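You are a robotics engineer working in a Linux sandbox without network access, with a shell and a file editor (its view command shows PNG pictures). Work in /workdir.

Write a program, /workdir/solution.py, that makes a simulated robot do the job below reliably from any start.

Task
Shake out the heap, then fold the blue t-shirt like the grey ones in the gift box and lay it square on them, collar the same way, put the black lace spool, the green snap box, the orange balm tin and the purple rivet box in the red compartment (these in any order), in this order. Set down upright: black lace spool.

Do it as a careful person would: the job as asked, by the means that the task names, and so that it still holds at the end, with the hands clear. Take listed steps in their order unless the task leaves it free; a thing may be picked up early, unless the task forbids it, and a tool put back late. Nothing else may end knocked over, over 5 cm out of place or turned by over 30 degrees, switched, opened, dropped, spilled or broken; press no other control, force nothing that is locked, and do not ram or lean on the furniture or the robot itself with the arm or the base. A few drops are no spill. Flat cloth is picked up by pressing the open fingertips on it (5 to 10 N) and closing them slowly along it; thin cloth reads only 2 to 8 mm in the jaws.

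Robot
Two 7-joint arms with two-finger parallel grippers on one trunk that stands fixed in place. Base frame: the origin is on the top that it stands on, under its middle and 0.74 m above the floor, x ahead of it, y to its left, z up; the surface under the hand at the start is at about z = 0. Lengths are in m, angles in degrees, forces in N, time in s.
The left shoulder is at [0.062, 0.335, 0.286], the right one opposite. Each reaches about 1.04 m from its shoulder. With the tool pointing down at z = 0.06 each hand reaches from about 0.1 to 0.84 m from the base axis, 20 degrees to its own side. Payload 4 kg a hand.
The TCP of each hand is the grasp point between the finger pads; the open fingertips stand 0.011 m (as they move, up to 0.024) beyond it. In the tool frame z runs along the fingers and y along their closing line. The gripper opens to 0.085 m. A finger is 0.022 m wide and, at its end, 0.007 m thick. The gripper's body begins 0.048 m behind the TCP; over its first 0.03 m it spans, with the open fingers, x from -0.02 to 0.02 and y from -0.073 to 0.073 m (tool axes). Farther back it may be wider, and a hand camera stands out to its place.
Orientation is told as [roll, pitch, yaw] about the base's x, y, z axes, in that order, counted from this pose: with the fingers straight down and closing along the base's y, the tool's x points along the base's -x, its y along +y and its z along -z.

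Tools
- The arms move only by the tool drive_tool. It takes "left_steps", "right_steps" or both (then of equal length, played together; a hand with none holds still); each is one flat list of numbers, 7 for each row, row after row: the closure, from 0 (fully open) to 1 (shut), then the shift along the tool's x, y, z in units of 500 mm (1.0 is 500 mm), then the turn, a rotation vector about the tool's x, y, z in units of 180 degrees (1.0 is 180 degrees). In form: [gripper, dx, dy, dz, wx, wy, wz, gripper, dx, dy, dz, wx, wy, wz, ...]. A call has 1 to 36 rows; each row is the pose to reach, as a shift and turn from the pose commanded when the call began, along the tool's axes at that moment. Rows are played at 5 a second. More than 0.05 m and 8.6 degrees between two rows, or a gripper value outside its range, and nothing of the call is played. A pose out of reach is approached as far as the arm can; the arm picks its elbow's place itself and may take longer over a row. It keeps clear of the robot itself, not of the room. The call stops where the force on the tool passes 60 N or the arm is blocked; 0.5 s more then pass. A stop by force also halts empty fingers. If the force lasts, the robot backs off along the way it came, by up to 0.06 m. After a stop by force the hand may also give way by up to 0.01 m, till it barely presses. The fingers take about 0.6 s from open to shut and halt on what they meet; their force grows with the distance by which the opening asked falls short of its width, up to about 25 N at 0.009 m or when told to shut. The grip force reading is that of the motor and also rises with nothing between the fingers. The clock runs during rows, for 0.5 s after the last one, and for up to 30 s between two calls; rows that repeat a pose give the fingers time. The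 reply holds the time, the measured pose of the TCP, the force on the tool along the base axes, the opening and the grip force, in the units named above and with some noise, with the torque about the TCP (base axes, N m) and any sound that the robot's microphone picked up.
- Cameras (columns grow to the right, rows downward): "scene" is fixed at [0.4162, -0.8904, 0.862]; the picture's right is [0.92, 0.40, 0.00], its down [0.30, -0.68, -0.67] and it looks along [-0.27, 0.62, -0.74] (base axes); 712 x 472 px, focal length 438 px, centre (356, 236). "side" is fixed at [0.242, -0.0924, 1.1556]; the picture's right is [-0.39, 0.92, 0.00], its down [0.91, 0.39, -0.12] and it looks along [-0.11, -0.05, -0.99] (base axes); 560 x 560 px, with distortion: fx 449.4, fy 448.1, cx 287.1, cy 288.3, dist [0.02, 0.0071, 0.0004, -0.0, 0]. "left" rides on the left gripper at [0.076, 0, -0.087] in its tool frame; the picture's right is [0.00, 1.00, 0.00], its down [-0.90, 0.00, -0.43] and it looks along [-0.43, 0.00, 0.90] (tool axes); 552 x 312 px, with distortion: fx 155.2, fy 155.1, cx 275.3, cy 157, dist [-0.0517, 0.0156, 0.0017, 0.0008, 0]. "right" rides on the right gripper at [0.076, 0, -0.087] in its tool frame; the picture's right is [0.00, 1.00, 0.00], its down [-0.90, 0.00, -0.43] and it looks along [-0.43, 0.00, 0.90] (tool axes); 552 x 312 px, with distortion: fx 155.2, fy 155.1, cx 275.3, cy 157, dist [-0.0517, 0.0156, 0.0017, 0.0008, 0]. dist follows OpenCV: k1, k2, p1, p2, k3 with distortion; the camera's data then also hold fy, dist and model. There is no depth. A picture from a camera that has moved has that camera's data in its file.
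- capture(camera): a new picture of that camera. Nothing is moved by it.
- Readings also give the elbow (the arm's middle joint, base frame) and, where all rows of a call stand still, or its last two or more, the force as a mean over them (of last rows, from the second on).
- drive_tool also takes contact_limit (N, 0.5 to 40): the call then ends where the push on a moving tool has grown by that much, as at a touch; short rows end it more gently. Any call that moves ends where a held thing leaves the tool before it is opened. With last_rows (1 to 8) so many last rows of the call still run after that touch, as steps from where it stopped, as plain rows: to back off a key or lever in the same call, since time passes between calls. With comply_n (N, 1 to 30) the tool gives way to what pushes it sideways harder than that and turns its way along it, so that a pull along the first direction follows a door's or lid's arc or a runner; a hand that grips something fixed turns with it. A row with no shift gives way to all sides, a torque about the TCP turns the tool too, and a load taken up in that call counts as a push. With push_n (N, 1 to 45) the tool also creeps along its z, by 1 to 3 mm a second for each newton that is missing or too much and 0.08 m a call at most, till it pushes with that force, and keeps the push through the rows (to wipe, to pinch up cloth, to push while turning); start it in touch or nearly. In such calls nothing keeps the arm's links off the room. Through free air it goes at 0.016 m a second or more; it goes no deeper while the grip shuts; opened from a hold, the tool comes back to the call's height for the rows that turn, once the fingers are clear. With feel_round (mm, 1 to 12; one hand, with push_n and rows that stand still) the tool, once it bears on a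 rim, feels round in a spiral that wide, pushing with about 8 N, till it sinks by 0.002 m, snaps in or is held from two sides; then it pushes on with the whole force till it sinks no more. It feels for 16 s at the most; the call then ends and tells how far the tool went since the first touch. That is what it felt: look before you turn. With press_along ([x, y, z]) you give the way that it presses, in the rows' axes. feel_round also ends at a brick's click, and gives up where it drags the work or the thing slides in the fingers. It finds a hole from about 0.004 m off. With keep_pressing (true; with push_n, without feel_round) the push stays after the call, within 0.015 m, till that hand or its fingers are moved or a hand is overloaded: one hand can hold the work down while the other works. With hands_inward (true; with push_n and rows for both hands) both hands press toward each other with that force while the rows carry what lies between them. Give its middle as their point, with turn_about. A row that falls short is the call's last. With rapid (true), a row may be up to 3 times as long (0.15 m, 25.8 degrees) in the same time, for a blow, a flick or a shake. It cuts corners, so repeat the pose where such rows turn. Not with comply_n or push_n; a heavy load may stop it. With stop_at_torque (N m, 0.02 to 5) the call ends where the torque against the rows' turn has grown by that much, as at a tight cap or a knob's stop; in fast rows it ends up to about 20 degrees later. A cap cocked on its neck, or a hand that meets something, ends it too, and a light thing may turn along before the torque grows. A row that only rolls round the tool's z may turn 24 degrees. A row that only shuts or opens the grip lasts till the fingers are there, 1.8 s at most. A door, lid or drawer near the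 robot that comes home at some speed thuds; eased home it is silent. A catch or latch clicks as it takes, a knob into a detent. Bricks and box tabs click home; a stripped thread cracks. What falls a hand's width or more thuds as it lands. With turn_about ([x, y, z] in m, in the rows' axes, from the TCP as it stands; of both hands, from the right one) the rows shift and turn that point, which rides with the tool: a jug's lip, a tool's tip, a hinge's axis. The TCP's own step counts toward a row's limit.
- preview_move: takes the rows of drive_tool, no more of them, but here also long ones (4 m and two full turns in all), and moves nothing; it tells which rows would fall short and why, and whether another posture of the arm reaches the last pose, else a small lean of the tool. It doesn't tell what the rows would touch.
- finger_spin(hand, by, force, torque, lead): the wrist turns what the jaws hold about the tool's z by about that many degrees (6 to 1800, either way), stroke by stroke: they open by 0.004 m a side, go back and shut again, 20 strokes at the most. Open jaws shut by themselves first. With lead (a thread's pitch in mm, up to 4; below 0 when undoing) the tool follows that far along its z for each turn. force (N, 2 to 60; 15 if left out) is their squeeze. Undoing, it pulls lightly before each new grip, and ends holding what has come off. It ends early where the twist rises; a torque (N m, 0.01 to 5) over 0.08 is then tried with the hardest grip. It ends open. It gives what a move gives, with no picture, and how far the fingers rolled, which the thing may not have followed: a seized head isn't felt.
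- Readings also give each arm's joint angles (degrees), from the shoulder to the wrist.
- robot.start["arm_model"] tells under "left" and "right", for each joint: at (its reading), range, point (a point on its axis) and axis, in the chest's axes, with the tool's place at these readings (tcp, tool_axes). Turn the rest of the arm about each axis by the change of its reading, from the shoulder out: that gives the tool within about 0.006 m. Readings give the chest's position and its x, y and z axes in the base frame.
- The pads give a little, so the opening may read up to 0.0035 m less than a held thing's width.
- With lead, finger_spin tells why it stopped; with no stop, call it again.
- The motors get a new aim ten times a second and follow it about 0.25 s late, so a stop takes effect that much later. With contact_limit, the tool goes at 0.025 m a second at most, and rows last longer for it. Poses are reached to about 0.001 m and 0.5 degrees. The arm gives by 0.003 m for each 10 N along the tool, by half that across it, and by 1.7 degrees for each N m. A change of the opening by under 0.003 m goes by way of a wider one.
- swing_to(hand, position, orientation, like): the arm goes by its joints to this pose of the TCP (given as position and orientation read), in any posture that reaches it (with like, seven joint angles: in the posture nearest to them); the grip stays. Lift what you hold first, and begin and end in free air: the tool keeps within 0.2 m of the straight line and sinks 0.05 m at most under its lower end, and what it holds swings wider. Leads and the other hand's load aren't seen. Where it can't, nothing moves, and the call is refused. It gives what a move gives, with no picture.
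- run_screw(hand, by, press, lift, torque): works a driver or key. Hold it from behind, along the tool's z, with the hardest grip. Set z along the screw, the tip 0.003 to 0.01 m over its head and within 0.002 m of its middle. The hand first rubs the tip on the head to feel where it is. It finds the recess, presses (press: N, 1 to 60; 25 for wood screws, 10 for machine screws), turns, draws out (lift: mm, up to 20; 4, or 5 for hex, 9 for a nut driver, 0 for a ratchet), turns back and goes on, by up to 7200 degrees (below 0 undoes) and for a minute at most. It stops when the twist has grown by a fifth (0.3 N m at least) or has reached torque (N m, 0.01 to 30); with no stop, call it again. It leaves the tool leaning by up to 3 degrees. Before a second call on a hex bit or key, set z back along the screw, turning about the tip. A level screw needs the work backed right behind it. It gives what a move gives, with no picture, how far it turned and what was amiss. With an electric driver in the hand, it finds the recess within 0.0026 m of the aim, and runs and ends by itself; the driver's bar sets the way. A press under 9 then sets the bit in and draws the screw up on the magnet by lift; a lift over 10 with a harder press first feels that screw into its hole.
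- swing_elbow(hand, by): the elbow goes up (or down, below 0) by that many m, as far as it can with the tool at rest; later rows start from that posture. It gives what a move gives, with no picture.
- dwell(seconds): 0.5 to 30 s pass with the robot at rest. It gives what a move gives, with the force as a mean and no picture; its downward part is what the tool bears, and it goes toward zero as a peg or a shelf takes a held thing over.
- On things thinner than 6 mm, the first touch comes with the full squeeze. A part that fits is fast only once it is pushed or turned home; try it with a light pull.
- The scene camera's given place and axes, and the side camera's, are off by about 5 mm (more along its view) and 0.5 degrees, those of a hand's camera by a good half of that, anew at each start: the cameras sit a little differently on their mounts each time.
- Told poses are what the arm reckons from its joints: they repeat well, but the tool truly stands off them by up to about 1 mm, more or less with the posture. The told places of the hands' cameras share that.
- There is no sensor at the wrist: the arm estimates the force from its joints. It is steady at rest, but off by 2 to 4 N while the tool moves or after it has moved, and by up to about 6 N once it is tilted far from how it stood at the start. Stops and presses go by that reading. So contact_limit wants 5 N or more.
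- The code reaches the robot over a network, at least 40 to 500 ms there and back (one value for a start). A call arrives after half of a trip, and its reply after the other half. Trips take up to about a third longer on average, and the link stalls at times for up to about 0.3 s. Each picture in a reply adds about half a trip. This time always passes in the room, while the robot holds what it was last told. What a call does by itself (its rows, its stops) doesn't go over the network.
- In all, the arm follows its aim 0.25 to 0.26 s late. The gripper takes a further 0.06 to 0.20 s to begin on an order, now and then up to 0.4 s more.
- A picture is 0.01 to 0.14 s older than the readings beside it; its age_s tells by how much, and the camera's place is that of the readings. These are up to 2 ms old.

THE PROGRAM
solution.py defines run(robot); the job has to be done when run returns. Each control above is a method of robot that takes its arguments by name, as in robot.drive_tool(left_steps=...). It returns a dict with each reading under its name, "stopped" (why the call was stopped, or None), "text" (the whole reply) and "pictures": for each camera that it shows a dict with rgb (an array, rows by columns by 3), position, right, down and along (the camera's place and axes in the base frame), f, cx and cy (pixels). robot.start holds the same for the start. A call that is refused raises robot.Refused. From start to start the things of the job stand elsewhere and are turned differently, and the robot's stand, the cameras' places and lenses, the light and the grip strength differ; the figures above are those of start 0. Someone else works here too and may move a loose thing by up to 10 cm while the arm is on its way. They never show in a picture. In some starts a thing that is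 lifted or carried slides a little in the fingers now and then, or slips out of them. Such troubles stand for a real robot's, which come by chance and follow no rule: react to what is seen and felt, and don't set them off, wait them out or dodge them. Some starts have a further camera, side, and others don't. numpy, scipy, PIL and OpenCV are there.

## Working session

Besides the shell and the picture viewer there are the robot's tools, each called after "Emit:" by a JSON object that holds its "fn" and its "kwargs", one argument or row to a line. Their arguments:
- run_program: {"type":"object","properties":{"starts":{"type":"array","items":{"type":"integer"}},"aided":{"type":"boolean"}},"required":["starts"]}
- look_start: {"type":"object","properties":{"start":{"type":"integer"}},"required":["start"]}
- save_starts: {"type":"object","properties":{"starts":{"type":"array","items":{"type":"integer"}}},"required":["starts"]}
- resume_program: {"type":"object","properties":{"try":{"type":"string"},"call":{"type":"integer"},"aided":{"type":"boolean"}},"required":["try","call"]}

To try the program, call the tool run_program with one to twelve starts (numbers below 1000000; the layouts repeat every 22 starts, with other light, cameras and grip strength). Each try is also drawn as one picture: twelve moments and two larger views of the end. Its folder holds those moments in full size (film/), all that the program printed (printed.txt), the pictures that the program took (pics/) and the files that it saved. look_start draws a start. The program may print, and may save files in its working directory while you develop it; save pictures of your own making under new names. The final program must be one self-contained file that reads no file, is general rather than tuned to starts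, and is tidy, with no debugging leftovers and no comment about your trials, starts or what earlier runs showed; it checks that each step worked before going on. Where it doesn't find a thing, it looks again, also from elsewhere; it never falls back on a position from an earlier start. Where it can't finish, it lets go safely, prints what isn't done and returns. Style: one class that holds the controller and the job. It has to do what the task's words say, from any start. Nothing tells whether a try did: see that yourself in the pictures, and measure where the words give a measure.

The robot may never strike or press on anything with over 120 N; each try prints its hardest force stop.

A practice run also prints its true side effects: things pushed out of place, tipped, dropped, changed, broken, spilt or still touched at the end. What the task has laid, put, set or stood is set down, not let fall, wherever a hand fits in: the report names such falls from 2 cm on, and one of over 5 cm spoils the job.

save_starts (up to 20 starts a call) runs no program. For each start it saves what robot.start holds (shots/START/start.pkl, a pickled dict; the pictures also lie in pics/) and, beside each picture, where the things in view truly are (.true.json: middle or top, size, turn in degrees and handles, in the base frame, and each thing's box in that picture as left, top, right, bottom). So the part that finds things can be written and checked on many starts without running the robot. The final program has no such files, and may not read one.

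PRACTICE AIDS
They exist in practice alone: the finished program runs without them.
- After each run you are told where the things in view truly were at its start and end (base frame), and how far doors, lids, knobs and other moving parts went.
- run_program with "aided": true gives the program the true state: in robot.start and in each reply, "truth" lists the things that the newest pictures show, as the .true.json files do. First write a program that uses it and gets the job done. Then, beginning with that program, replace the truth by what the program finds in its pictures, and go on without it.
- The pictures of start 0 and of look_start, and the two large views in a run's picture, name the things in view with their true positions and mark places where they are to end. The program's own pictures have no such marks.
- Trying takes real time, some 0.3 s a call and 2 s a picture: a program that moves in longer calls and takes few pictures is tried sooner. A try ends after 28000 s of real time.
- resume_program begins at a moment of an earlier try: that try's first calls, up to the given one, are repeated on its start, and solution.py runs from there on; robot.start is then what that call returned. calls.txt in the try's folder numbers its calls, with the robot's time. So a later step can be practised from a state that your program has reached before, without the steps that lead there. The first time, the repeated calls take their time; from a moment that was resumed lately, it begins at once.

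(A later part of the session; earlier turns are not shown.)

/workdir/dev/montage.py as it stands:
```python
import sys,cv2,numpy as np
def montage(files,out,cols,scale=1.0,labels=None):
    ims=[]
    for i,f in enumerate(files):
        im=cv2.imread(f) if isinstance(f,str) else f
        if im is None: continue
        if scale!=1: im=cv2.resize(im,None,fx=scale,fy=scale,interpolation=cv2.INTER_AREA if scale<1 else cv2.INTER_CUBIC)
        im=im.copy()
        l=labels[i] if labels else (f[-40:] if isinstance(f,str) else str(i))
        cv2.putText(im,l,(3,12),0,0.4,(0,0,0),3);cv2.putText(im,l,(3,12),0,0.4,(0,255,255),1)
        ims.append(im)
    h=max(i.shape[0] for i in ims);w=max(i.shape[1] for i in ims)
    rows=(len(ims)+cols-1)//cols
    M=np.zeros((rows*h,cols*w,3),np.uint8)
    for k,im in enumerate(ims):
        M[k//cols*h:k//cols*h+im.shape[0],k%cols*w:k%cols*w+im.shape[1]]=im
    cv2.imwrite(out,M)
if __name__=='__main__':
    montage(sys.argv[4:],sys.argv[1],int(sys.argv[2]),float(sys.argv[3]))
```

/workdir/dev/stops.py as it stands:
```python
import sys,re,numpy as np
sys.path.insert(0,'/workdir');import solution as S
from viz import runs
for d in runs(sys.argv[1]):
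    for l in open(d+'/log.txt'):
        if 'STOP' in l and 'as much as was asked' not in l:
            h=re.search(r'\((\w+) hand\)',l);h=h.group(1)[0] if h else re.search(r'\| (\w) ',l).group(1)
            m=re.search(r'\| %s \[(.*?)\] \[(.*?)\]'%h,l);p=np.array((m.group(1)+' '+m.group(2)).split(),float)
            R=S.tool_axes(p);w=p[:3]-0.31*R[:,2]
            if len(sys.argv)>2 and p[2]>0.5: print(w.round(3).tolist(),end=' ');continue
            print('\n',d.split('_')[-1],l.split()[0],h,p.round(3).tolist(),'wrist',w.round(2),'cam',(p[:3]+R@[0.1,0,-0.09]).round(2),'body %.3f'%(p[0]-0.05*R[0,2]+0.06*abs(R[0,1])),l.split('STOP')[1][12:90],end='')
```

```bash
cd /workdir/dev; sed -n 1,360p job.py
```

```text
    # ------------------------------------------------------------------ looking

    def look_from(self, xy, z, heading=0.0):
        """A picture from the right hand, with its camera about over a place."""
        xy = np.asarray(xy) - 0.076 * direction(heading)
        if abs(xy[1] - self.aim["right"][1]) > 0.4:
            self.move({"right": self.reach("right", (0.44, -0.3), 0.22, 0.0)}, grip=0.0)
            self.untwist("right")
        poses = self.pinch_poses({"right": (xy, heading)}, (0,), 0.0, z)[1]
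        self.move(poses or {"right": self.reach("right", xy, z, heading)}, grip=0.0)
        return self.picture("right")

    def overview(self, z):
        """Raise both hands over the free part of the table and take a plan view."""
        self.travel({"left": self.reach("left", (0.44, 0.02), 0.4, 0.0),
                     "right": self.reach("right", (0.34, -0.27), 0.42, 0.0)}, grip=0.0)
        for hand in HANDS:
            self.untwist(hand)
        return mosaic([self.picture(h) for h in HANDS], z)

    def survey(self, z=0.004):
        """A plan view of the table and the shirt in it."""
        view = self.overview(z)
        for place in LOOKOUTS:
            mask = shirt_mask(view, self.tray)
            if mask.sum() * CELL ** 2 > 0.004:
                return view, mask
            self.move({"left": self.rest("left")})
            view = mosaic([self.look_from(np.add(place, (0.1, 0)), 0.3)], z)
        raise Trouble("the blue t-shirt is not to be seen")

    def find_box(self, pile_in_view):
        """Measure the red compartment, and the pile of grey shirts behind it unless that is covered."""
        for place in [(0.24, -0.57) if self.box is None else self.box[:2] - (0.04, 0), *LOOKOUTS[::-1]]:
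            for _ in range(3):
                picture = self.look_from(place, 0.34)
                found = find_compartment(picture)
                if found is None:
                    break
                box, self.box_size = found
                place = box[:2] - (0.04, 0)
                if np.linalg.norm(picture["position"][:2] - place) < 0.05:
                    if pile_in_view:
                        self.box, (self.pile, self.pile_size) = box, find_pile(picture, box)
                    self.box_is_at(box)
                    self.note('BOX', self.box, self.box_size, self.pile, self.pile_size)
                    return
        raise Trouble("the red compartment is not to be seen")

    def box_is_at(self, box):
        """Note a new place of the compartment; the pile goes with it, and the free room changes."""
        self.pile = np.array([*placed(local(self.pile[:2], self.box), box), self.pile[2] + box[2] - self.box[2]])
        self.box = box
        self.room = CELL * ndimage.distance_transform_edt(~(self.tray | hull_mask(self.box_walls())))

    def box_walls(self):
        """Points along the walls of the gift box and of its compartment."""
        compartment = RECTANGLE * (self.box_size + 0.004)
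        whole = compartment.copy()
        whole[1:3, 0] = 2 * local(self.pile[:2], self.box)[0] + compartment[0, 0]
        return placed(np.vstack([along_edges(whole, 0.005), along_edges(compartment, 0.005)]), self.box)

    def look_around(self):
        """Bring the arms into their working posture and find the tray and the gift box."""
        self.swing("left", self.reach("left", (0.44, 0.1), 0.4, 0.0))
        self.swing("right", self.reach("right", (0.35, -0.27), 0.42, 0.0))
        self.tray = tray_mask(self.overview(0.008))
        self.note('TRAY', MAP_XY[self.tray].min(0), MAP_XY[self.tray].max(0))
        self.find_box(True)
        self.home = self.box

    # ------------------------------------------------------------------ taking hold of cloth

    def rest(self, hand):
        return self.reach(hand, (0.42, {"left": 0.33, "right": -0.5}[hand]), 0.4, 0.0)

    def grasps(self, hand, xy, heading, turns, closure, z):
        """Poses with both fingertips level at a place, as (cost, pose); the more upright, the cheaper."""
        choices = []
        for turn, lean in itertools.product(turns, range(-35, 36, 5)):
            p = by_tips(pose(xy, z, heading + turn, lean * direction(heading + turn)), closure)
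            if abs(p[3] - self.azimuth(hand, xy)) < 160 and self.at_ease(hand, p):
                choices.append((abs(near(turn, 0, 180)) / 3 + abs(turn) / 90 + abs(lean) + lean ** 2 / 100, p))
        return choices

    def tilts(self, hand, tips, way, best, least, away=(0.0, 0.0)):
        """Poses for the fingertips, tilted along a way by as near to the best angle as the arm allows, with costs."""
        choices = []
        for tilt, aside in itertools.product(range(best, least - 1, -5), range(-30, 31, 10)):
            p = by_tips(tilted(tilted(tips, aside * turned(way, 90)), tilt * way))
            if self.at_ease(hand, p) and self.at_ease(hand, p + pose(away, 0.02, 0)):
                choices.append((best - tilt + abs(aside) / 2 + aside ** 2 / 40, p))
        return choices

    def pinch_poses(self, spots, turns=range(-90, 91, 15), closure=0.55, z=0.0):
        """The best poses for pinching at spots given as (place, heading) for each hand: (cost, poses)."""
        return self.easiest({h: self.grasps(h, *spot, turns, closure, z) for h, spot in spots.items()})

    def pinch(self, poses, closure=0.55, sweep=(0.0, 0.0), thickness=0.004):
        """Press the open fingertips on the cloth and close them along it; tell whether every hand has cloth."""
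        self.travel({h: raised(p, 0.1) for h, p in poses.items()}, grip=closure)
        self.move({h: raised(p, thickness + 0.02) for h, p in poses.items()})
        if any(np.linalg.norm(self.aim[h][:2] - p[:2]) > 0.01 or self.aim[h][2] > p[2] + 0.05 for h, p in poses.items()):
            self.note('NOT THERE')
            return False
        self.move({h: raised(p, thickness) for h, p in poses.items()}, step=0.01)
        self.play({h: [(self.aim[h] + share * pose(sweep, 0, 0), closure + share * (1 - closure))
                       for share in (0, 0, 0, 0.25, 0.5, 0.75, 1, 1)] for h in poses}, push_n=7)
        self.note('pinched', [self.width(h) for h in poses])
        return self.holds(poses)

    def pinch_edge(self, poses, inward, bite, thickness):
        """Pinch with one finger this far inside an edge and the other beside the cloth; the poses are on the edge."""
        opening, way = bite + 0.009, direction(inward)
        tilt = math.degrees((thickness - 0.004) / 2 / opening)
        shift = bite - opening / 2 - tip_length(1.0) * math.radians(tilt)
        return self.pinch({h: tilted(p + pose(shift * way, 0, 0), tilt * way) for h, p in poses.items()},
                          closure_for(opening), opening / 2 * way, thickness)

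    def holds(self, hands):
        return all(0.0008 < self.width(h) < 0.025 for h in hands)

    def shake(self, hands, depth):
        self.play({h: [(raised(self.aim[h], -dz), 1.0) for dz in (depth, depth, 0, 0) * 2] for h in hands}, rapid=True)

    def release(self, hands, closure=0.4, away=(0.0, 0.0)):
        """Open the fingers, draw them off the cloth and raise them."""
        way = [(0, 0), (0, 0), (0.3, 0.002), (0.65, 0.005), (1, 0.012), (1, 0.05), (1, 0.09)]
        self.play({h: [(self.aim[h] + pose(share * np.asarray(away), dz, 0), closure) for share, dz in way] for h in hands})

    def put_down(self):
        """Lower whatever cloth the hands still hold on the free part of the table, and let go."""
        shut = [h for h in HANDS if self.grip[h] == 1]
        holding = [h for h in shut if self.holds([h])]
        if len(holding) == 1 and (self.aim[holding[0]][2] > 0.2 or self.aim[holding[0]][1] < -0.45):
            hand = holding[0]
            ways = {h: [raised(self.aim[h], max(0.3 - self.aim[h][2], 0)), self.rest(h), self.rest(h)] for h in HANDS}
            ways[hand][1:] = [self.reach(hand, (0.48, y), z, self.aim[hand][3]) for y, z in ((-0.2, 0.45), (0.15, 0.05))]
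            self.move(ways)
        elif holding:
            self.move({h: self.reach(h, self.aim[h][:2], min(0.05, self.aim[h][2]), self.aim[h][3], self.aim[h][4:])
                       for h in holding})
        if shut:
            self.release(shut)

    @contextlib.contextmanager
    def carefully(self):
        """Try a step; if it fails, say why and set down whatever is held."""
        try:
            yield
        except (Trouble, self.robot.Refused) as reason:
            self.note('TROUBLE', reason)
            print(f"A step failed: {reason}")
            if self.grip["right"] == 1 and self.width("right") > 0.025:
                self.move({"right": raised(self.aim["right"], -self.aim["right"][2])}, contact_limit=8)
            self.put_down()

    # ------------------------------------------------------------------ shaking out

    def pair(self, middle, z, turn, span, headings):
        """Both hands level, this far apart, the left one at the bearing turn from the right one."""
        return self.reach_both({h: (middle + SIDE[h] * span / 2 * direction(turn), z, headings[h]) for h in HANDS})

    def pair_now(self):
        left, right = self.aim["left"][:2], self.aim["right"][:2]
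        return (left + right) / 2, near(bearing(left - right), 90), np.linalg.norm(left - right)

    def move_pair(self, stages, **options):
        return self.move({h: [stage[h] for stage in stages] for h in HANDS}, **options)

    def trail(self, spot, closing):
        """Lift the shirt by one spot, shake it and draw it out along the table; give its far end."""
        poses = self.pinch_poses({"right": (spot, self.heading_for("right", spot, closing))})[1]
        if poses is None:
            return None
        self.move({"left": self.rest("left")})
        if not self.pinch(poses):
            return None
        top = self.reach("right", (0.46, -0.02), 0.66, -20.0, 45 * direction(38))
        self.move({"right": [raised(self.aim["right"], 0.06),
                             self.reach("right", self.aim["right"][:2], 0.22, self.aim["right"][3]), top]})
        if self.holds(["right"]):
            self.shake(["right"], 0.12)
        if not self.holds(["right"]):
            return None
        self.move({"right": [self.reach("right", (0.5, 0.1), 0.62, -20.0, 50 * direction(45)),
                             self.reach("right", (0.52, -0.5), 0.1, -90.0),
                             self.reach("right", (0.52, -0.68), 0.045, -90.0)],
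                   "left": [self.rest("left"), *[self.reach("left", (0.43, y), 0.38, 0.0) for y in (0.0, -0.12)]]})
        view = mosaic([self.picture("left")], 0.005)
        mask = shirt_mask(view, self.tray) & (self.room > 0.03)
        if not (mask.any() and self.holds(["right"])):
            return None
        held = self.aim["right"][:2]
        end = corner(mask, lambda p: np.linalg.norm(p - held, axis=1))
        self.show("trail", view, mask, [end, held])
        self.note("length", np.linalg.norm(end - held))
        return end

    def spread(self, headings, turn, widest, length, start, end):
        """Lift the shirt held in both hands, stretch and shake it, and draw it flat from start to end."""
        middle, turn_now, span = self.pair_now()
        span = min(span, widest) - 0.02
        before = {h: self.aim[h][3] for h in HANDS}
        above, top = np.array([0.43, -0.05]), np.clip(length + 0.09, 0.48, 0.54)
        stages = []
        for rise, share in ((0.1, 0), (0.4, 0), (0.7, 0.1), (0.9, 0.25), (1, 0.5), (1, 0.75), (1, 1)):
            stages.append(self.pair(middle + rise * (above - middle), 0.03 + rise * (top - 0.03),
                                    turn_now + share * (turn - turn_now), span,
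                                    {h: before[h] + share * (headings[h] - before[h]) for h in HANDS}))
        if self.move_pair(stages) or not self.holds(HANDS):
            return False
        apart = pose((widest + 0.02 - span) / 2 * direction(turn), 0, 0)
        taut = self.move({h: self.aim[h] + SIDE[h] * apart for h in HANDS}, contact_limit=6)
        span = self.pair_now()[2] - 0.012
        self.note('span', span, widest, bool(taut))
        self.move_pair([self.pair(above, top, turn, span, headings)])
        self.shake(HANDS, 0.07)
        if not self.holds(HANDS):
            return False
        way = [(0.3, top), (0, length + 0.025), (0.2, length - 0.05), (0.55, 0.55 * length), (0.92, 0.07), (1, 0.034)]
        stages = [self.pair(start + share * (end - start), z, turn, span, headings) for share, z in way]
        if self.move_pair(stages[:1]) or self.move_pair(stages[1:]) or not self.holds(HANDS):
            return False
        self.release(HANDS, away=0.02 * unit(end - start))
        return True

    def spread_by_ends(self, mask, away, tries):
        """Find two far-apart ends of the crumpled shirt and spread it between them."""
        spot = corner(mask, lambda p: p @ direction(away) - (at(self.room, p) < 0.04))
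        closing = bearing(spot - MAP_XY[mask].mean(0)) + 90
        for left_over in reversed(range(tries)):
            spot, closing = self.trail(spot, closing), 0.0
            if spot is None:
                return
            if np.linalg.norm(spot - self.aim["right"][:2]) > 0.44 or not left_over:
                break
            self.release(["right"])
        poses = self.pinch_poses({"left": (spot, -90.0)})[1]
        if poses and self.pinch(poses):
            self.spread(dict.fromkeys(HANDS, -90.0), 90.0, 0.54, 0.35, np.array([0.2, -0.1]), np.array([0.61, -0.1]))

    def plan_spread(self, picks, lie, turn_over):
        """How to spread the shirt by two spots, each given in the pattern and on the table.

        Gives the poses for the pinch, the arguments of spread and the way the shirt will lie; None if out of reach.
        """
        if at(self.room, [place for _, place in picks]).min() < 0.028:
            return None
        plans = []
        for right, left in (picks, picks[::-1]):
            a, b = right[0], left[0]
            normal, offset = crease_between(a, b)
            span, line = np.linalg.norm(b - a), near(bearing(left[1] - right[1]), 90)
            by_hem = max(a[0], b[0]) < HEM_SPOT[0] + 0.02
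            if span < 0.37:
                end = placed(HEM_SPOT * [1, 0], FLAT) if by_hem or span > 0.31 else np.array([0.49, 0.23])
                start, drawn, turn = np.array([min(0.575 - span / 2, 0.47), -0.435]), 90.0, 0.0
                cloth = on_table(CLOTH, np.array([*-turned((a + b) / 2, drawn - normal), drawn - normal, normal, offset]))
                while end[1] > 0.11 and at(self.tray, cloth + end + (-0.02, 0.02)).any():
                    end = end - (0, 0.02)
            else:
                start, end, drawn, turn = np.array([0.2, -0.1]), np.array([0.63, -0.1]), 0.0, 90.0
            turns_over = abs(near(bearing(b - a) + drawn - normal - turn, 0)) > 90
            wanted, headings = {}, {}
            for hand, (point, place) in zip(HANDS, (left, right)):
                grain = near(bearing(on_table(point + 0.001 * (b - a), lie) - on_table(point, lie)), line)
                easy = (self.azimuth(hand, place) + self.azimuth(hand, (start + end) / 2) + grain - turn) / 2
                wanted[hand] = place, near(grain, easy, 180)
                headings[hand] = wanted[hand][1] + turn - grain
            cost, poses = self.pinch_poses(wanted) if abs(line - 85) < 125 else (0, None)
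            if poses:
                length = offset - (PATTERN @ direction(normal)).min()
                result = np.array([*(end - turned((a + b) / 2, drawn - normal)), drawn - normal, normal, offset + by_hem])
                cost += abs(turn - line) / 10 + (500 if by_hem else 30) * (turns_over != turn_over)
                plans.append((cost, poses, (headings, turn, span, length, start, end), result))
        return min(plans, key=lambda plan: plan[0])[1:] if plans else None

    def open_out(self):
        """Shake the shirt out and spread it until it lies flat, face down, ready to be folded."""
        expected, misses, rejected = None, 0, 0
        for attempt in range(self.attempts):
            view, mask = self.survey()
            openness = mask.sum() * CELL ** 2 / area(PATTERN)
            pairs, lie, turn_over = [], FLAT, False
            if openness > 0.35:
                misfit, lie = fit_lie(mask, expected)
                front_up = face_up(view, mask, lie)
                hem, missing = hem_corners(mask, lie)
                self.note('STATE', attempt, 'misfit', misfit, 'open', openness, 'up', front_up, 'missing', missing, lie)
                in_place = abs(near(lie[2] - FLAT[2], 0)) < 10 and np.linalg.norm(lie[:2] - FLAT[:2]) < 0.045
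                if in_place and openness > 0.89 and missing < 0.035 and not front_up:
                    frame, shoulders_off = middle_line(mask, lie)
                    self.note('MIDDLE', frame, shoulders_off)
                    if shoulders_off < 0.005:
                        self.show('flat', view, mask, [], layers(frame))
                        return mask, frame
                rejected += in_place and not front_up
                turn_over = front_up or in_place and rejected % 2 == 0
                if misfit < 0.23:
                    pairs = [hem] * int(missing < 0.07) + good_pairs(free_edges(mask, lie), lie)
            plan = next(filter(None, (self.plan_spread(picks, lie, turn_over) for picks in pairs[misses // 2:])), None)
            self.show('state', view, mask, [p[:2] for p in plan[0].values()] if plan else [], layers(lie))
            expected = None
            if not plan:
                away = bearing((0.4, 0.05) - MAP_XY[mask].mean(0)) + (0, 50, -50)[attempt % 3]
                self.spread_by_ends(mask, away, 2 if openness < 0.35 else 1)
            elif self.pinch(plan[0]) and self.spread(*plan[1]):
                expected = plan[2]
            misses = misses + 1 if plan and expected is None else 0
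            self.put_down()
        raise Trouble("the shirt could not be spread flat")

    # ------------------------------------------------------------------ folding

    def fold(self, edges, inward, thickness, bite):
        """Lay an edge over a crease. It is taken at one or two entries of (place, distance from the crease)."""
        way, plans, turns = direction(inward), [], (-180, 0, 180)
        for hands in (HANDS, HANDS[::-1]) if len(edges) == 2 else (["right"],):
            spots, distances = {}, {}
            for hand in sorted(hands):
                place, distance = edges[hands.index(hand)]
                heading = self.heading_for(hand, place, inward)
                while distance > bite and not self.grasps(hand, place, heading, turns, 0.55, 0.0):
                    place, distance = place + 0.005 * way, distance - 0.005
                spots[hand], distances[hand] = (place, heading), distance
            cost, poses = self.pinch_poses(spots, turns)
            plans.append((cost - 1000 * sum(distances.values()), poses, spots, distances))
        _, poses, spots, distances = min(plans, key=lambda plan: plan[0])
        if poses is None:
            self.note('NO FOLD POSES', edges)
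            return
        goals = {h: pose(spots[h][0] + (2 * distances[h] - bite) * way, 0.012 + 2 * thickness, p[3]) for h, p in poses.items()}
        ends = self.easiest({h: self.tilts(h, goal, -way, FOLD_TILT, -45, 0.03 * way) for h, goal in goals.items()})[1]
        if len(poses) == 1:
            self.move({"left": self.rest("left")})
        if ends and self.pinch_edge(poses, inward, bite, thickness):
            arcs = {h: [raised(self.aim[h] + (1 - math.cos(t)) / 2 * (ends[h] - self.aim[h]),
                               0.75 * (distances[h] - bite + 0.005) * math.sin(t)) for t in np.linspace(0, math.pi, 13)[1:]]
                    for h in poses}
            if not self.move(arcs, step=0.03):
                self.release(poses, 0.77, 0.03 * way)
        self.put_down()

    def fold_side(self, mask, frame, side, crease):
        """Fold one side in by hem and shoulder, this far from the middle line; then lay its sleeve across the back."""
        for _ in range(4):
            cloth = local(MAP_XY[mask], frame) * [1, side]
            along = np.arange(extent(cloth, 0, crease - 0.02, 0.02)[0] + 0.022, 0.2, 0.004)
            beyond = np.array([extent(cloth, 1, u)[1] for u in along]) - crease
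            body = np.percentile(beyond[along < 0], 70)
            self.note('SIDE', side, (1000 * beyond[::6]).astype(int))
            tip = np.argmax(ndimage.uniform_filter1d(beyond, 5) - (along < -0.02))
            if body > 0.032:
                hem, shoulder = beyond[:3].min(), min(SHOULDER[1] - crease, np.interp(SHOULDER[0], along, beyond))
                picks, way = [(u, out, out) for u, out in ((along[0], hem), (SHOULDER[0], shoulder)) if out > 0.032], (0, -1)
            elif beyond[tip] > max(body, 0) + 0.014:
                out = max(beyond[tip], body + BITE + 0.004)
                distance = min(out + SHOULDER[1] - 0.008 - crease, (out + SLEEVE_TIP[1] - 0.012 - crease) / 2)
```

```bash
cd /workdir/dev; sed -n 360,700p job.py
```

```text
                distance = min(out + SHOULDER[1] - 0.008 - crease, (out + SLEEVE_TIP[1] - 0.012 - crease) / 2)
                picks, way = [(along[tip], out, distance)], ((SLEEVE_TIP[0] - along[tip]) / 2, -2 * distance)
            else:
                picks = []
            if not picks:
                break
            edges = [(placed([u, side * (crease + out)], frame), distance) for u, out, distance in picks]
            self.fold(edges, frame[2] + side * bearing(way), 0.004, BITE)
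            view, mask = self.survey(0.006)
            self.show('side', view, mask, [e[0] for e in edges], [placed(RECTANGLE * [0.475, 2 * crease] - [0.0175, 0], frame)])
            self.snap('scene')
        return mask

    def fold_in_half(self, mask, frame):
        """Lay the hem on the shoulders."""
        for _ in range(3):
            cloth = local(MAP_XY[mask], frame)
            hem, collar = cloth[:, 0].min(), cloth[:, 0].max()
            if collar - hem < 0.38:
                break
            edges = []
            for side, border in zip((-1, 1), extent(cloth, 1, hem + 0.03, 0.01)):
                u = extent(cloth, 0, border - side * 0.015, 0.008)[0]
                edges.append((placed([u, border - side * 0.02], frame), (collar - 0.005 - u) / 2))
            self.fold(edges, frame[2], 0.008, BITE + 0.003)
            view, mask = self.survey(0.014)
            self.show('half', view, mask, [e[0] for e in edges])
            self.snap('scene')
        return mask

    def fold_shirt(self):
        """Shake the shirt out, fold both sides in and then fold it in half; give its outline."""
        mask, frame = self.open_out()
        for side in (1, -1):
            mask = self.fold_side(mask, frame, side, self.pile_size[1] / 2 - NARROWER)
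        return self.fold_in_half(mask, frame)

    # ------------------------------------------------------------------ laying on the pile

    def slide_box(self, goal, pile_in_view):
        """Take the gift box by its front wall and slide it along the table until its compartment is at the goal."""
        self.move({"left": self.rest("left")})
        for _ in range(4):
            self.find_box(pile_in_view)
            if np.linalg.norm(self.box[:2] - goal[:2]) < 0.02 and abs(self.box[2] - goal[2]) < 6:
                return
            grasp, end = (by_tips(pose(placed([self.box_size[0] / 2 + 0.002, 0], box), 0.011, box[2] - 90))
                          for box in (self.box, goal))
            self.move({"right": [raised(grasp, 0.12), raised(grasp, 0.028)]}, grip=0.55)
            if not self.move({"right": grasp}, contact_limit=10):
                self.jaws(["right"], 0.8, 1.0)
                if self.holds(["right"]) and not self.move({"right": end}, step=0.015):
                    self.box_is_at(goal)
            self.snap('scene')
            self.let_go(0.025)
        raise Trouble("the gift box could not be slid along the table")

    def carry_to_pile(self, mask, bite, all_layers):
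        """Take the folded shirt by its fold in both hands and lay it face up on the pile; tell whether it got there."""
        frame, size, _ = squared(mask, FLAT[2])
        cloth, span, length, turn = local(MAP_XY[mask], frame), size[1] - 0.044, size[0] - bite, frame[2] + 180

        def tips(hand, middle, z, turn):
            outward = SIDE[hand] * direction(turn + 90)
            return pose(middle + span / 2 * outward, z, turn - 90, -{"left": 27, "right": 13}[hand] * outward)

        def station(middle, z, turn, tilt):
            return self.easiest({h: self.tilts(h, tips(h, middle, z, turn), direction(turn), tilt, -40) for h in HANDS}, 0.03)[1]

        edges = {h: placed([extent(cloth, 0, -SIDE[h] * span / 2, 0.008)[0], 0], frame) for h in HANDS}
        stages = [station(edges["left"] + shift * direction(frame[2]), z, turn, 0) for shift, z in ((0.045, 0.08), (0.12, 0.23))]
        lifted, end = edges["left"] + 0.14 * direction(frame[2]), bite - size[0] / 2 - 0.013
        start = placed([end + length + 0.03, 0], self.pile)
        stages += [station(lifted + share * (start - lifted), length + 0.075, turn + share * (self.pile[2] - turn), round(20 * share))
                   for share in np.linspace(0, 1, 6)]
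        stages += [station(placed([end + u, 0], self.pile), PILE_HEIGHT + z, self.pile[2], tilt) for u, z, tilt in (
            (length - 0.03, length - 0.04, 20), (0.5 * length, 0.5 * length, 20), (0.03, 0.045, 20), (0, 0.02, 20))]
        self.note('CARRY', [s and [np.round(p[4:]).tolist() for p in s.values()] for s in stages])
        poses = {h: by_tips(tips(h, edges[h], 0.004, turn), 0.55) for h in HANDS}
        if not all(stages) or not self.pinch_edge(poses, frame[2], bite, 0.014):
            return False
        if all_layers and min(map(self.width, HANDS)) < 0.0048:
            return False
        for part in (stages[:3], stages[3:8]):
            if self.move_pair(part, step=0.03) or not self.holds(HANDS):
                return False
            self.snap('scene')
        self.move_pair(stages[8:], step=0.02)
        self.snap('scene')
        self.release(HANDS, 0.65, -0.012 * direction(self.pile[2]))
        self.move({"left": [raised(stages[-3]["left"], 0.04), self.reach("left", (0.36, -0.2), 0.25, -60.0), self.rest("left")]})
        return True

    def untidiness(self, mask, turn):
        """How far the outline of the folded shirt is from that of the grey ones; up to 1 is neat."""
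        _, size, jut = squared(mask, turn)
        return max(*np.abs(size - self.pile_size) / 0.024, jut / 0.015)

    def judge_pile(self):
        """How far the shirt on the pile is from neat and square on it; up to 1 is neat."""
        view = mosaic([self.look_from(placed([0.04, 0], self.pile), 0.3)], PILE_HEIGHT + 0.018)
        mask = ndimage.binary_fill_holes(largest_part(ndimage.binary_opening(coloured(view, "blue"))))
        if not mask.any():
            return math.inf
        frame, size, jut = squared(mask, self.pile[2])
        edges_off = np.abs(local(placed(RECTANGLE * size, frame), self.pile) - RECTANGLE * self.pile_size).max()
        self.show('pile', view, mask, [], [placed(RECTANGLE * self.pile_size, self.pile)])
        self.snap('scene')
        self.note('PILE', local(frame[:2], self.pile), frame[2] - self.pile[2], size, jut, 'edges', edges_off, 'collar', collar_offset(view, mask, frame))
        return max(self.untidiness(mask, self.pile[2]), edges_off / 0.024, collar_offset(view, mask, frame) / 0.024)

    def lay_on_pile(self, mask):
        """Lay the folded shirt on the pile; tell whether it got there."""
        for attempt in range(3):
            if self.carry_to_pile(mask, 0.033 + 0.005 * attempt, attempt == 0):
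                return True
            self.put_down()
            mask = self.survey(0.014)[1]
            if self.untidiness(mask, FLAT[2]) > 1.5 or (self.room[mask] == 0).any():
                break
        return False

    def take_off_box(self):
        """Draw the shirt back on to the free part of the table, if any of it lies on the gift box."""
        for _ in range(3):
            view = mosaic([self.look_from(self.box[:2], 0.34)], PILE_HEIGHT)
            cloth = ndimage.distance_transform_edt(coloured(view, "blue") & (self.room < 0.02))
            if cloth.max() * CELL < 0.008:
                return
            spot = cell_places(np.unravel_index(np.argmax(cloth), MAP_SHAPE))
            poses = self.pinch_poses({"right": (spot, 0.0)}, z=PILE_HEIGHT)[1]
            if poses:
                self.pinch(poses, thickness=0.012)
            self.put_down()

    def pack_shirt(self):
        """Shake out, fold and lay the shirt; begin again where the outcome is not neat. Give how neat it is.

        Both hands reach the pile only when the gift box is drawn forward; it is then slid back to its place.
        """
        for limit in self.limits:
            fault = math.inf
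            with self.carefully():
                mask = self.fold_shirt()
                self.note('FOLDED', *squared(mask, FLAT[2]), self.untidiness(mask, FLAT[2]))
                if self.untidiness(mask, FLAT[2]) > limit + 0.3:
                    continue
                self.slide_box(BOX_AT_HAND, True)
                if self.lay_on_pile(mask):
                    fault = self.judge_pile()
            self.note('NEAT', fault)
            if fault > limit:
                self.take_off_box()
            self.slide_box(self.home, False)
            if fault <= limit:
                return fault
        raise Trouble("the shirt could not be folded neatly")

    # ------------------------------------------------------------------ small things

    def floor_at(self, xy):
        if (np.abs(local(xy, self.pile)) < self.pile_size / 2).all():
            return PILE_HEIGHT + 0.015
        return 0.004 if at(self.room, xy) == 0 else 0.0

    def locate(self, name):
        """Look for a thing, first where it was last known to be and then from other places."""
        views = [(self.stands[name][:2], *view) for view in ((0.12, 0.22), (0.07, 0.13), (0.18, 0.2)) if name in self.stands]
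        for (x, y), ahead, z in views + [(place, 0.12, 0.22) for place in LOOKOUTS]:
            picture = self.look_from((np.clip(x + ahead, 0.25, 0.64), min(y, 0.15)), z)
            for other in THINGS:
                stand = find_thing(picture, other, self.floor_at) if other == name or other not in self.stands else None
                if stand is not None:
                    self.stands[other] = stand
                if other == name:
                    found = stand
            self.note('LOCATE', name, found)
            if found is not None:
                return found
        raise Trouble(f"the {name} is not to be seen")

    def obstacles(self, name):
        """Points on the walls of the box and round the other things."""
        others = [np.vstack([points[:, :2] for points, _ in solid(other, stand, 0.0)]).astype(np.float32)
                  for other, stand in self.stands.items() if other != name]
        return np.vstack([self.box_walls()] + [along_edges(cv2.convexHull(points)[:, 0], 0.005) for points in others])

    def grasp_for(self, name, stand):
        """How to take a thing: the pose, the opening, and by how much the hand is to tip it up."""
        place, floor, obstacles = stand[:2], self.floor_at(stand[:2]), self.obstacles(name)
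        if name == SPOOL and stand[3]:
            heading = near(stand[2] + 180 if stand[3] == 90 else -90, self.azimuth("right", place))
            p = pose(place, floor + 0.023, heading, 50 * direction(heading))
            p[:3] -= 0.008 * tool_axes(p)[:, 2]
            in_the_way = inside(local(obstacles, [*place, heading]), (-0.13, 0.04, -0.08, 0.08)).any()
            if abs(heading) < 140 and self.at_ease("right", p) and at(self.room, place) > 0.05 and not in_the_way:
                return p, 0.075, 90
        body = np.vstack([points[:, :2] for points, _ in solid(name, stand, floor)])
        headings = stand[2] % 90 + np.arange(-180, 180, 90) if "box" in name or stand[3] == 90 else range(-90, 91, 15)
        choices = []
        for heading in headings:
            along, across = np.abs(local(obstacles, [*place, heading])).T
            width = np.ptp(body @ direction(heading + 90))
            for spare in (0.075 - width, 0.016, 0.009):
                room = np.maximum(along - 0.011, across - (width + spare) / 2 - 0.008).min()
                penalty = abs(heading) / 2 + 20000 * max(0.004 - room, 0) - 1000 * spare
                choices += [(cost + penalty, p, width + spare)
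                            for cost, p in self.grasps("right", place, heading, (0,), 0.5, floor + 0.011)]
        if not choices:
            raise Trouble(f"the {name} is out of reach")
        _, p, opening = min(choices, key=lambda choice: choice[0])
        p[:2] = place - 0.012 * tool_axes(p)[:2, 2]
        return p, opening, 0

    def take(self, name):
        """Grip a thing, looking once more from close by; give by how much it is to be tipped, or None at a miss."""
        stand = self.stands[name]
        if name == SPOOL and stand[3] == 90 and at(self.room, stand[:2]) > 0.05:
            end_on = stand[:2] + 0.13 * direction(near(stand[2], bearing(FREE_PLACE + (0.05, 0) - stand[:2]), 180))
            seen = find_thing(self.look_from(end_on + (0.03, 0), 0.1), name, self.floor_at)
            stand = stand if seen is None else seen
        for _ in range(4):
            self.move({"right": raised(self.grasp_for(name, stand)[0], 0.07)}, grip=0.1)
            before, stand = stand, find_thing(self.picture("right"), name, self.floor_at)
            self.note('CLOSE', name, stand)
            if stand is None:
                return None
            stand[2] = near(stand[2], before[2], 180)
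            self.stands[name] = stand
            if np.linalg.norm(stand[:2] - before[:2]) < 0.007 and stand[3] == before[3]:
                break
        grasp, opening, tip = self.grasp_for(name, stand)
        self.move({"right": raised(grasp, 0.045)}, grip=closure_for(opening))
        self.move({"right": grasp}, contact_limit=8)
        if self.aim["right"][2] < grasp[2] + 0.008:
            self.jaws(["right"], closure_for(min(opening, 0.056)), 1.0)
            self.note('item width', self.width('right'))
            if 0.028 < self.width("right") < 0.053:
                return tip
        self.let_go(opening)
        return None

    def let_go(self, opening):
        self.jaws(["right"], *[closure_for(opening)] * 2)
        self.move({"right": raised(self.aim["right"], 0.09)})

    def set_down(self, goal):
        """Lower the thing in the hand until it stands; tell whether it got down to about the goal."""
        self.move({"right": raised(goal, 0.03)}, step=0.02)
        for limit in (6, 9):
            if self.aim["right"][2] > goal[2] + 0.006:
                self.move({"right": raised(goal, -0.006)}, contact_limit=limit)
        return self.aim["right"][2] < goal[2] + 0.02

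    def carry(self, name, tip):
        """Take the thing in the hand low over the table to its place; a spool that is not yet upright, to a free one."""
        stand, grasp = self.stands[name], self.aim["right"]
        middle = solid(name, stand, self.floor_at(stand[:2]))[0][0].mean(0)
        held = tool_axes(grasp).T @ (middle - grasp[:3])
        lean = grasp[4:] @ direction(grasp[3]) - tip

        def goal_at(place, heading):
            self.stands[name] = np.array([*place, stand[2] + heading - grasp[3], stand[3] - tip])
            p = pose(place, solid(name, self.stands[name], self.floor_at(place))[0][0].mean(0)[2], heading, lean * direction(heading))
            return p - [*tool_axes(p) @ held, 0, 0, 0]

        if name == SPOOL and stand[3] != tip:
            goal = goal_at(FREE_PLACE, -90.0 if tip else near(grasp[3] + 90 - stand[2], 0, 180))
        else:
            goal = goal_at(placed([0, SLOTS[name]], self.box), self.box[2])
        out = np.array([FREE_PLACE[0], min(grasp[1], 0.06)])
        blocked = cKDTree(self.obstacles(name)).query(np.linspace(middle[:2], out, 40)[1:])[0].min() < 0.04
        rise = 0.06 if blocked else 0.025
        before = pose((max(FREE_PLACE[0], goal[0]), goal[1]), goal[2] + 0.025, goal[3], goal[4:])
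        way = [raised(grasp, rise), pose(out, grasp[2] + rise, grasp[3], grasp[4:]), before, raised(before, 0.02), raised(goal, 0.045)]
        if tip:
            way.insert(2, pose(FREE_PLACE, before[2] + 0.01, goal[3], goal[4:]))
        if self.move({"right": way}) or self.width("right") < 0.02 or not self.set_down(goal):
            if self.width("right") < 0.02:
                self.stands[name][:2] = self.aim["right"][:2]
                self.move({"right": raised(self.aim["right"], 0.09)})
                return
            goal = goal_at(FREE_PLACE, goal[3])
            self.move({"right": [raised(self.aim["right"], 0.03), raised(before, 0.04), raised(goal, 0.05)]})
            self.set_down(goal)
        self.let_go(self.width("right") + 0.009)
        self.find_box(False)

    def in_compartment(self, name, stand, slack):
        across, along = local(stand[:2], self.box)
        return abs(across) < 0.022 and abs(along) < 0.11 and abs(along - SLOTS[name]) < slack and not (name == SPOOL and stand[3])

    def stow(self, name, slack):
        """Put a thing in the red compartment and see that it is there."""
        for _ in range(7):
            if self.in_compartment(name, self.locate(name), slack):
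                return
            tip = self.take(name)
            if tip is not None:
                self.carry(name, tip)
        if not self.in_compartment(name, self.locate(name), math.inf):
            raise Trouble(f"the {name} could not be put in the compartment")

    def pack_things(self):
        """Put all things in the compartment, then see that each still stands there."""
        self.move({"left": self.rest("left") + pose((0.08, 0), 0, 0)})
        for slack, name in itertools.product((0.012, math.inf), THINGS):
            self.done[name] = False
            with self.carefully():
                self.stow(name, slack)
                self.done[name] = True

    # ------------------------------------------------------------------ the whole job

    def work(self):
        with self.carefully():
            self.look_around()
            self.done[SHIRT] = self.pack_shirt() <= 1
            self.pack_things()
        with self.carefully():
            self.travel({h: self.rest(h) for h in HANDS}, grip=0.0)
        for name, done in self.done.items():
            if not done:
                print(f"Not done: the {name} is not packed as asked.")
```

```bash
cd /workdir/dev; python3 stops.py 010 2>&1 | cut -c1-330 | head -30; cat t9.py; cat sheet.py; cat t29.py; cat sm.sh
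```

```text
 start34 #113 r [0.508, 0.046, 0.104, -3.0, -18.0, 1.0] wrist [0.6  0.04 0.4 ] cam [0.63 0.04 0.16] body 0.526 row 5 (right hand): the arm was blocked (forearm on the other arm); the comman
 start35 #236 r [0.629, -0.373, 0.078, -90.0, 0.0, 0.0] wrist [ 0.63 -0.37  0.39] cam [ 0.63 -0.47  0.17] body 0.689 row 7 (right hand): the force on the tool passed its limit at 60 N (the readin
 start36 #222 r [0.608, -0.375, 0.085, -90.0, -1.0, 0.0] wrist [ 0.61 -0.38  0.4 ] cam [ 0.61 -0.48  0.18] body 0.669 row 7 (right hand): the arm was blocked (hand on something outside); the comma
 start38 #245 r [0.626, -0.356, 0.079, -90.0, -1.0, 0.0] wrist [ 0.63 -0.36  0.39] cam [ 0.63 -0.46  0.17] body 0.686 row 7 (right hand): the arm was blocked; the commanded pose is now the measure
 start39 #226 r [0.401, -0.513, 0.084, -12.0, -20.0, 4.0] wrist [ 0.51 -0.53  0.37] cam [ 0.52 -0.54  0.13] body 0.431 row 28 (right hand): the held thing left the tool; the commanded pose is now t
 start39 #253 r [0.45, -0.202, 0.06, 49.0, -15.0, 34.0] wrist [ 0.53 -0.37  0.31] cam [ 0.54 -0.18  0.16] body 0.503 row 10 (right hand): the held thing left the tool; the commanded pose is now t
 start41 #212 r [0.448, -0.417, 0.062, -1.0, 0.0, 0.0] wrist [ 0.45 -0.42  0.37] cam [ 0.55 -0.42  0.15] body 0.449 row 21 (right hand): the held thing left the tool; the commanded pose is now t
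import sys
from viz import *
L=[];N=[]
for s in sys.argv[2].split(','):
    d=f'../runs/{sys.argv[1]}_start{s}' if s.isdigit() else '../runs/'+s
    log=open(d+'/log.txt').read();n=int(re.findall(r'#(\d+)',log[:log.index('CARRY')])[-1]) if '#' in log[:log.index('CARRY')] else 0
    c=[x for x in caps(d) if x[1]=='scene' and x[0]>n][:int(sys.argv[3])]
    for k in range(int(sys.argv[3])):
        if k>=len(c): L.append(np.zeros((260,300,3),np.uint8));N.append('');continue
        p=load(c[k][2]);u,v=C.project(p,[0.27,-0.47,0.12] if k<2 else [0.17,-0.57,0.06]).astype(int);r=(130,150) if k<2 else (87,100)
        im=cv2.copyMakeBorder(p['rgb'][...,::-1],200,200,200,200,0)[v+200-r[0]:v+200+r[0],u+200-r[1]:u+200+r[1]]
        L.append(cv2.resize(im,(300,260),interpolation=cv2.INTER_CUBIC));N.append(f'{s} {c[k][0]}')
montage(L,'m1.png',int(sys.argv[3]),1.0,N)
import sys,glob,cv2,re,numpy as np
from montage import montage
# usage: sheet.py run pattern cols scale x0 x1 y0 y1 [starts]
run,pat,cols,scale=sys.argv[1],sys.argv[2],int(sys.argv[3]),float(sys.argv[4]);x0,x1,y0,y1=map(float,sys.argv[5:9])
only=sys.argv[9].split(',') if len(sys.argv)>9 else None
L=[];N=[]
for d in sorted(glob.glob(f'../runs/{run}_*'),key=lambda d:int(re.search(r'start(\d+)',d).group(1))):
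    s=re.search(r'start(\d+)',d).group(1)
    if only and s not in only: continue
    for f in sorted(glob.glob(d+'/v*.jpg')):
        if not re.search(pat,f.split('/')[-1]): continue
        im=cv2.imread(f);L.append(im[int((0.72-x1)*1000):int((0.72-x0)*1000),int((0.42-y1)*1000):int((0.42-y0)*1000)]);N.append(s+' '+f.split('/')[-1][1:-4])
montage(L,'m1.png',cols,scale,N);print(len(L))
import sys
from viz import *
ims=[]
for d in runs(sys.argv[1]):
    L=[l for l in open(d+'/log.txt') if l.startswith('TRUTH')]
    if not L: continue
    T=eval(L[-1][6:])
    if not T: continue
    b=[t for t in T if t['name']=='blue t-shirt'][0];G=sorted([t for t in T if 'grey' in t['name']],key=lambda t:-t['centre'][2]);g=G[0]
    fr=np.array([*g['centre'][:2],g['yaw']+90]);mm=lambda p:(1000*C.local(np.array(p)[...,:2],fr)).round().astype(int).tolist()
    print(d[-2:],[t['size'][:2] for t in G],'top',b['top_z'],'corners',mm(b['corners']),'neck',mm(b['neck']),'own',mm(b['own_corners']),'mid',mm(b['centre']))
for d in $(ls -d ../runs/$1_* | sort -V); do echo "${d##*start}: $(grep -c '^STATE' $d/log.txt)st $(grep -hE '^(VARIANT|FOLDED|PILE|NEAT|NOT THERE|NO FOLD|REFUSED|TROUBLE|ERROR)' $d/log.txt | sed -E 's/FOLDED \[[^]]*\]/F/; s/VARIANT//' | tr -d ' ' | sed 's/0\././g' | tr '\n' ' ' | cut -c1-420)"; done
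```

```bash
cd /workdir/dev; python3 sheet.py 010 pile 4 1.1 0.16 0.5 -0.72 -0.4; python3 t29.py 010
```

```text
16
34 [[0.215, 0.244], [0.215, 0.244]] top 0.088 corners [[-110, -97], [111, -106], [95, 96], [-106, 105]] neck [128, -6] own [[86, 57], [78, -85], [52, 24], [41, 49]] mid [-3, 3]
35 [[0.215, 0.244], [0.215, 0.244]] top 0.085 corners [[73, -115], [121, 96], [-112, 102], [-113, -105]] neck [122, 8] own [[97, 98], [69, -89], [46, -47], [53, -8]] mid [-5, 3]
36 [[0.215, 0.244], [0.215, 0.244]] top 0.081 corners [[84, -121], [121, 111], [-100, 102], [-113, -89]] neck [123, 11] own [[121, 111], [94, -97], [35, 50], [33, -30]] mid [2, 8]
37 [[0.215, 0.244], [0.215, 0.244]] top 0.084 corners [[123, -88], [88, 119], [-105, 93], [-108, -90]] neck [123, -5] own [[98, 107], [74, -46], [28, 44], [13, -50]] mid [-4, 0]
38 [[0.215, 0.244], [0.215, 0.244]] top 0.086 corners [[-117, -98], [106, -92], [113, 71], [-112, 99]] neck [113, -20] own [[86, 66], [75, -75], [26, 44], [30, -31]] mid [-14, 0]
39 [[0.215, 0.244], [0.215, 0.244]] top 0.083 corners [[92, -108], [90, 119], [-109, 103], [-124, -105]] neck [115, -21] own [[94, 88], [95, -56], [17, 39], [36, 55]] mid [-16, 0]
40 [[0.215, 0.244], [0.215, 0.244]] top 0.087 corners [[-104, -93], [132, -83], [114, 105], [-114, 88]] neck [133, 7] own [[84, 51], [65, -54], [49, 5], [63, 50]] mid [-3, 6]
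41 [[0.215, 0.244], [0.215, 0.244]] top 0.085 corners [[105, -90], [106, 101], [-111, 93], [-115, -88]] neck [117, -14] own [[107, 93], [76, -60], [37, 35], [15, -61]] mid [-8, -4]
42 [[0.215, 0.244], [0.215, 0.244]] top 0.086 corners [[104, -112], [115, 109], [-98, 104], [-115, -94]] neck [106, -5] own [[115, 109], [100, -103], [44, 13], [13, -28]] mid [-6, 0]
43 [[0.215, 0.244], [0.215, 0.244]] top 0.083 corners [[-111, -91], [110, -111], [133, 76], [-103, 94]] neck [126, -12] own [[105, 92], [76, -56], [63, 43], [33, -53]] mid [1, -2]
44 [[0.215, 0.244], [0.215, 0.244]] top 0.085 corners [[-123, -108], [118, -84], [98, 127], [-108, 97]] neck [130, 3] own [[102, 122], [42, -83], [66, -30], [26, -26]] mid [-4, -3]
45 [[0.215, 0.244], [0.215, 0.244]] top 0.08 corners [[-105, -94], [127, -82], [95, 128], [-106, 104]] neck [127, 13] own [[108, 111], [88, -85], [30, 51], [18, -29]] mid [0, 8]
```

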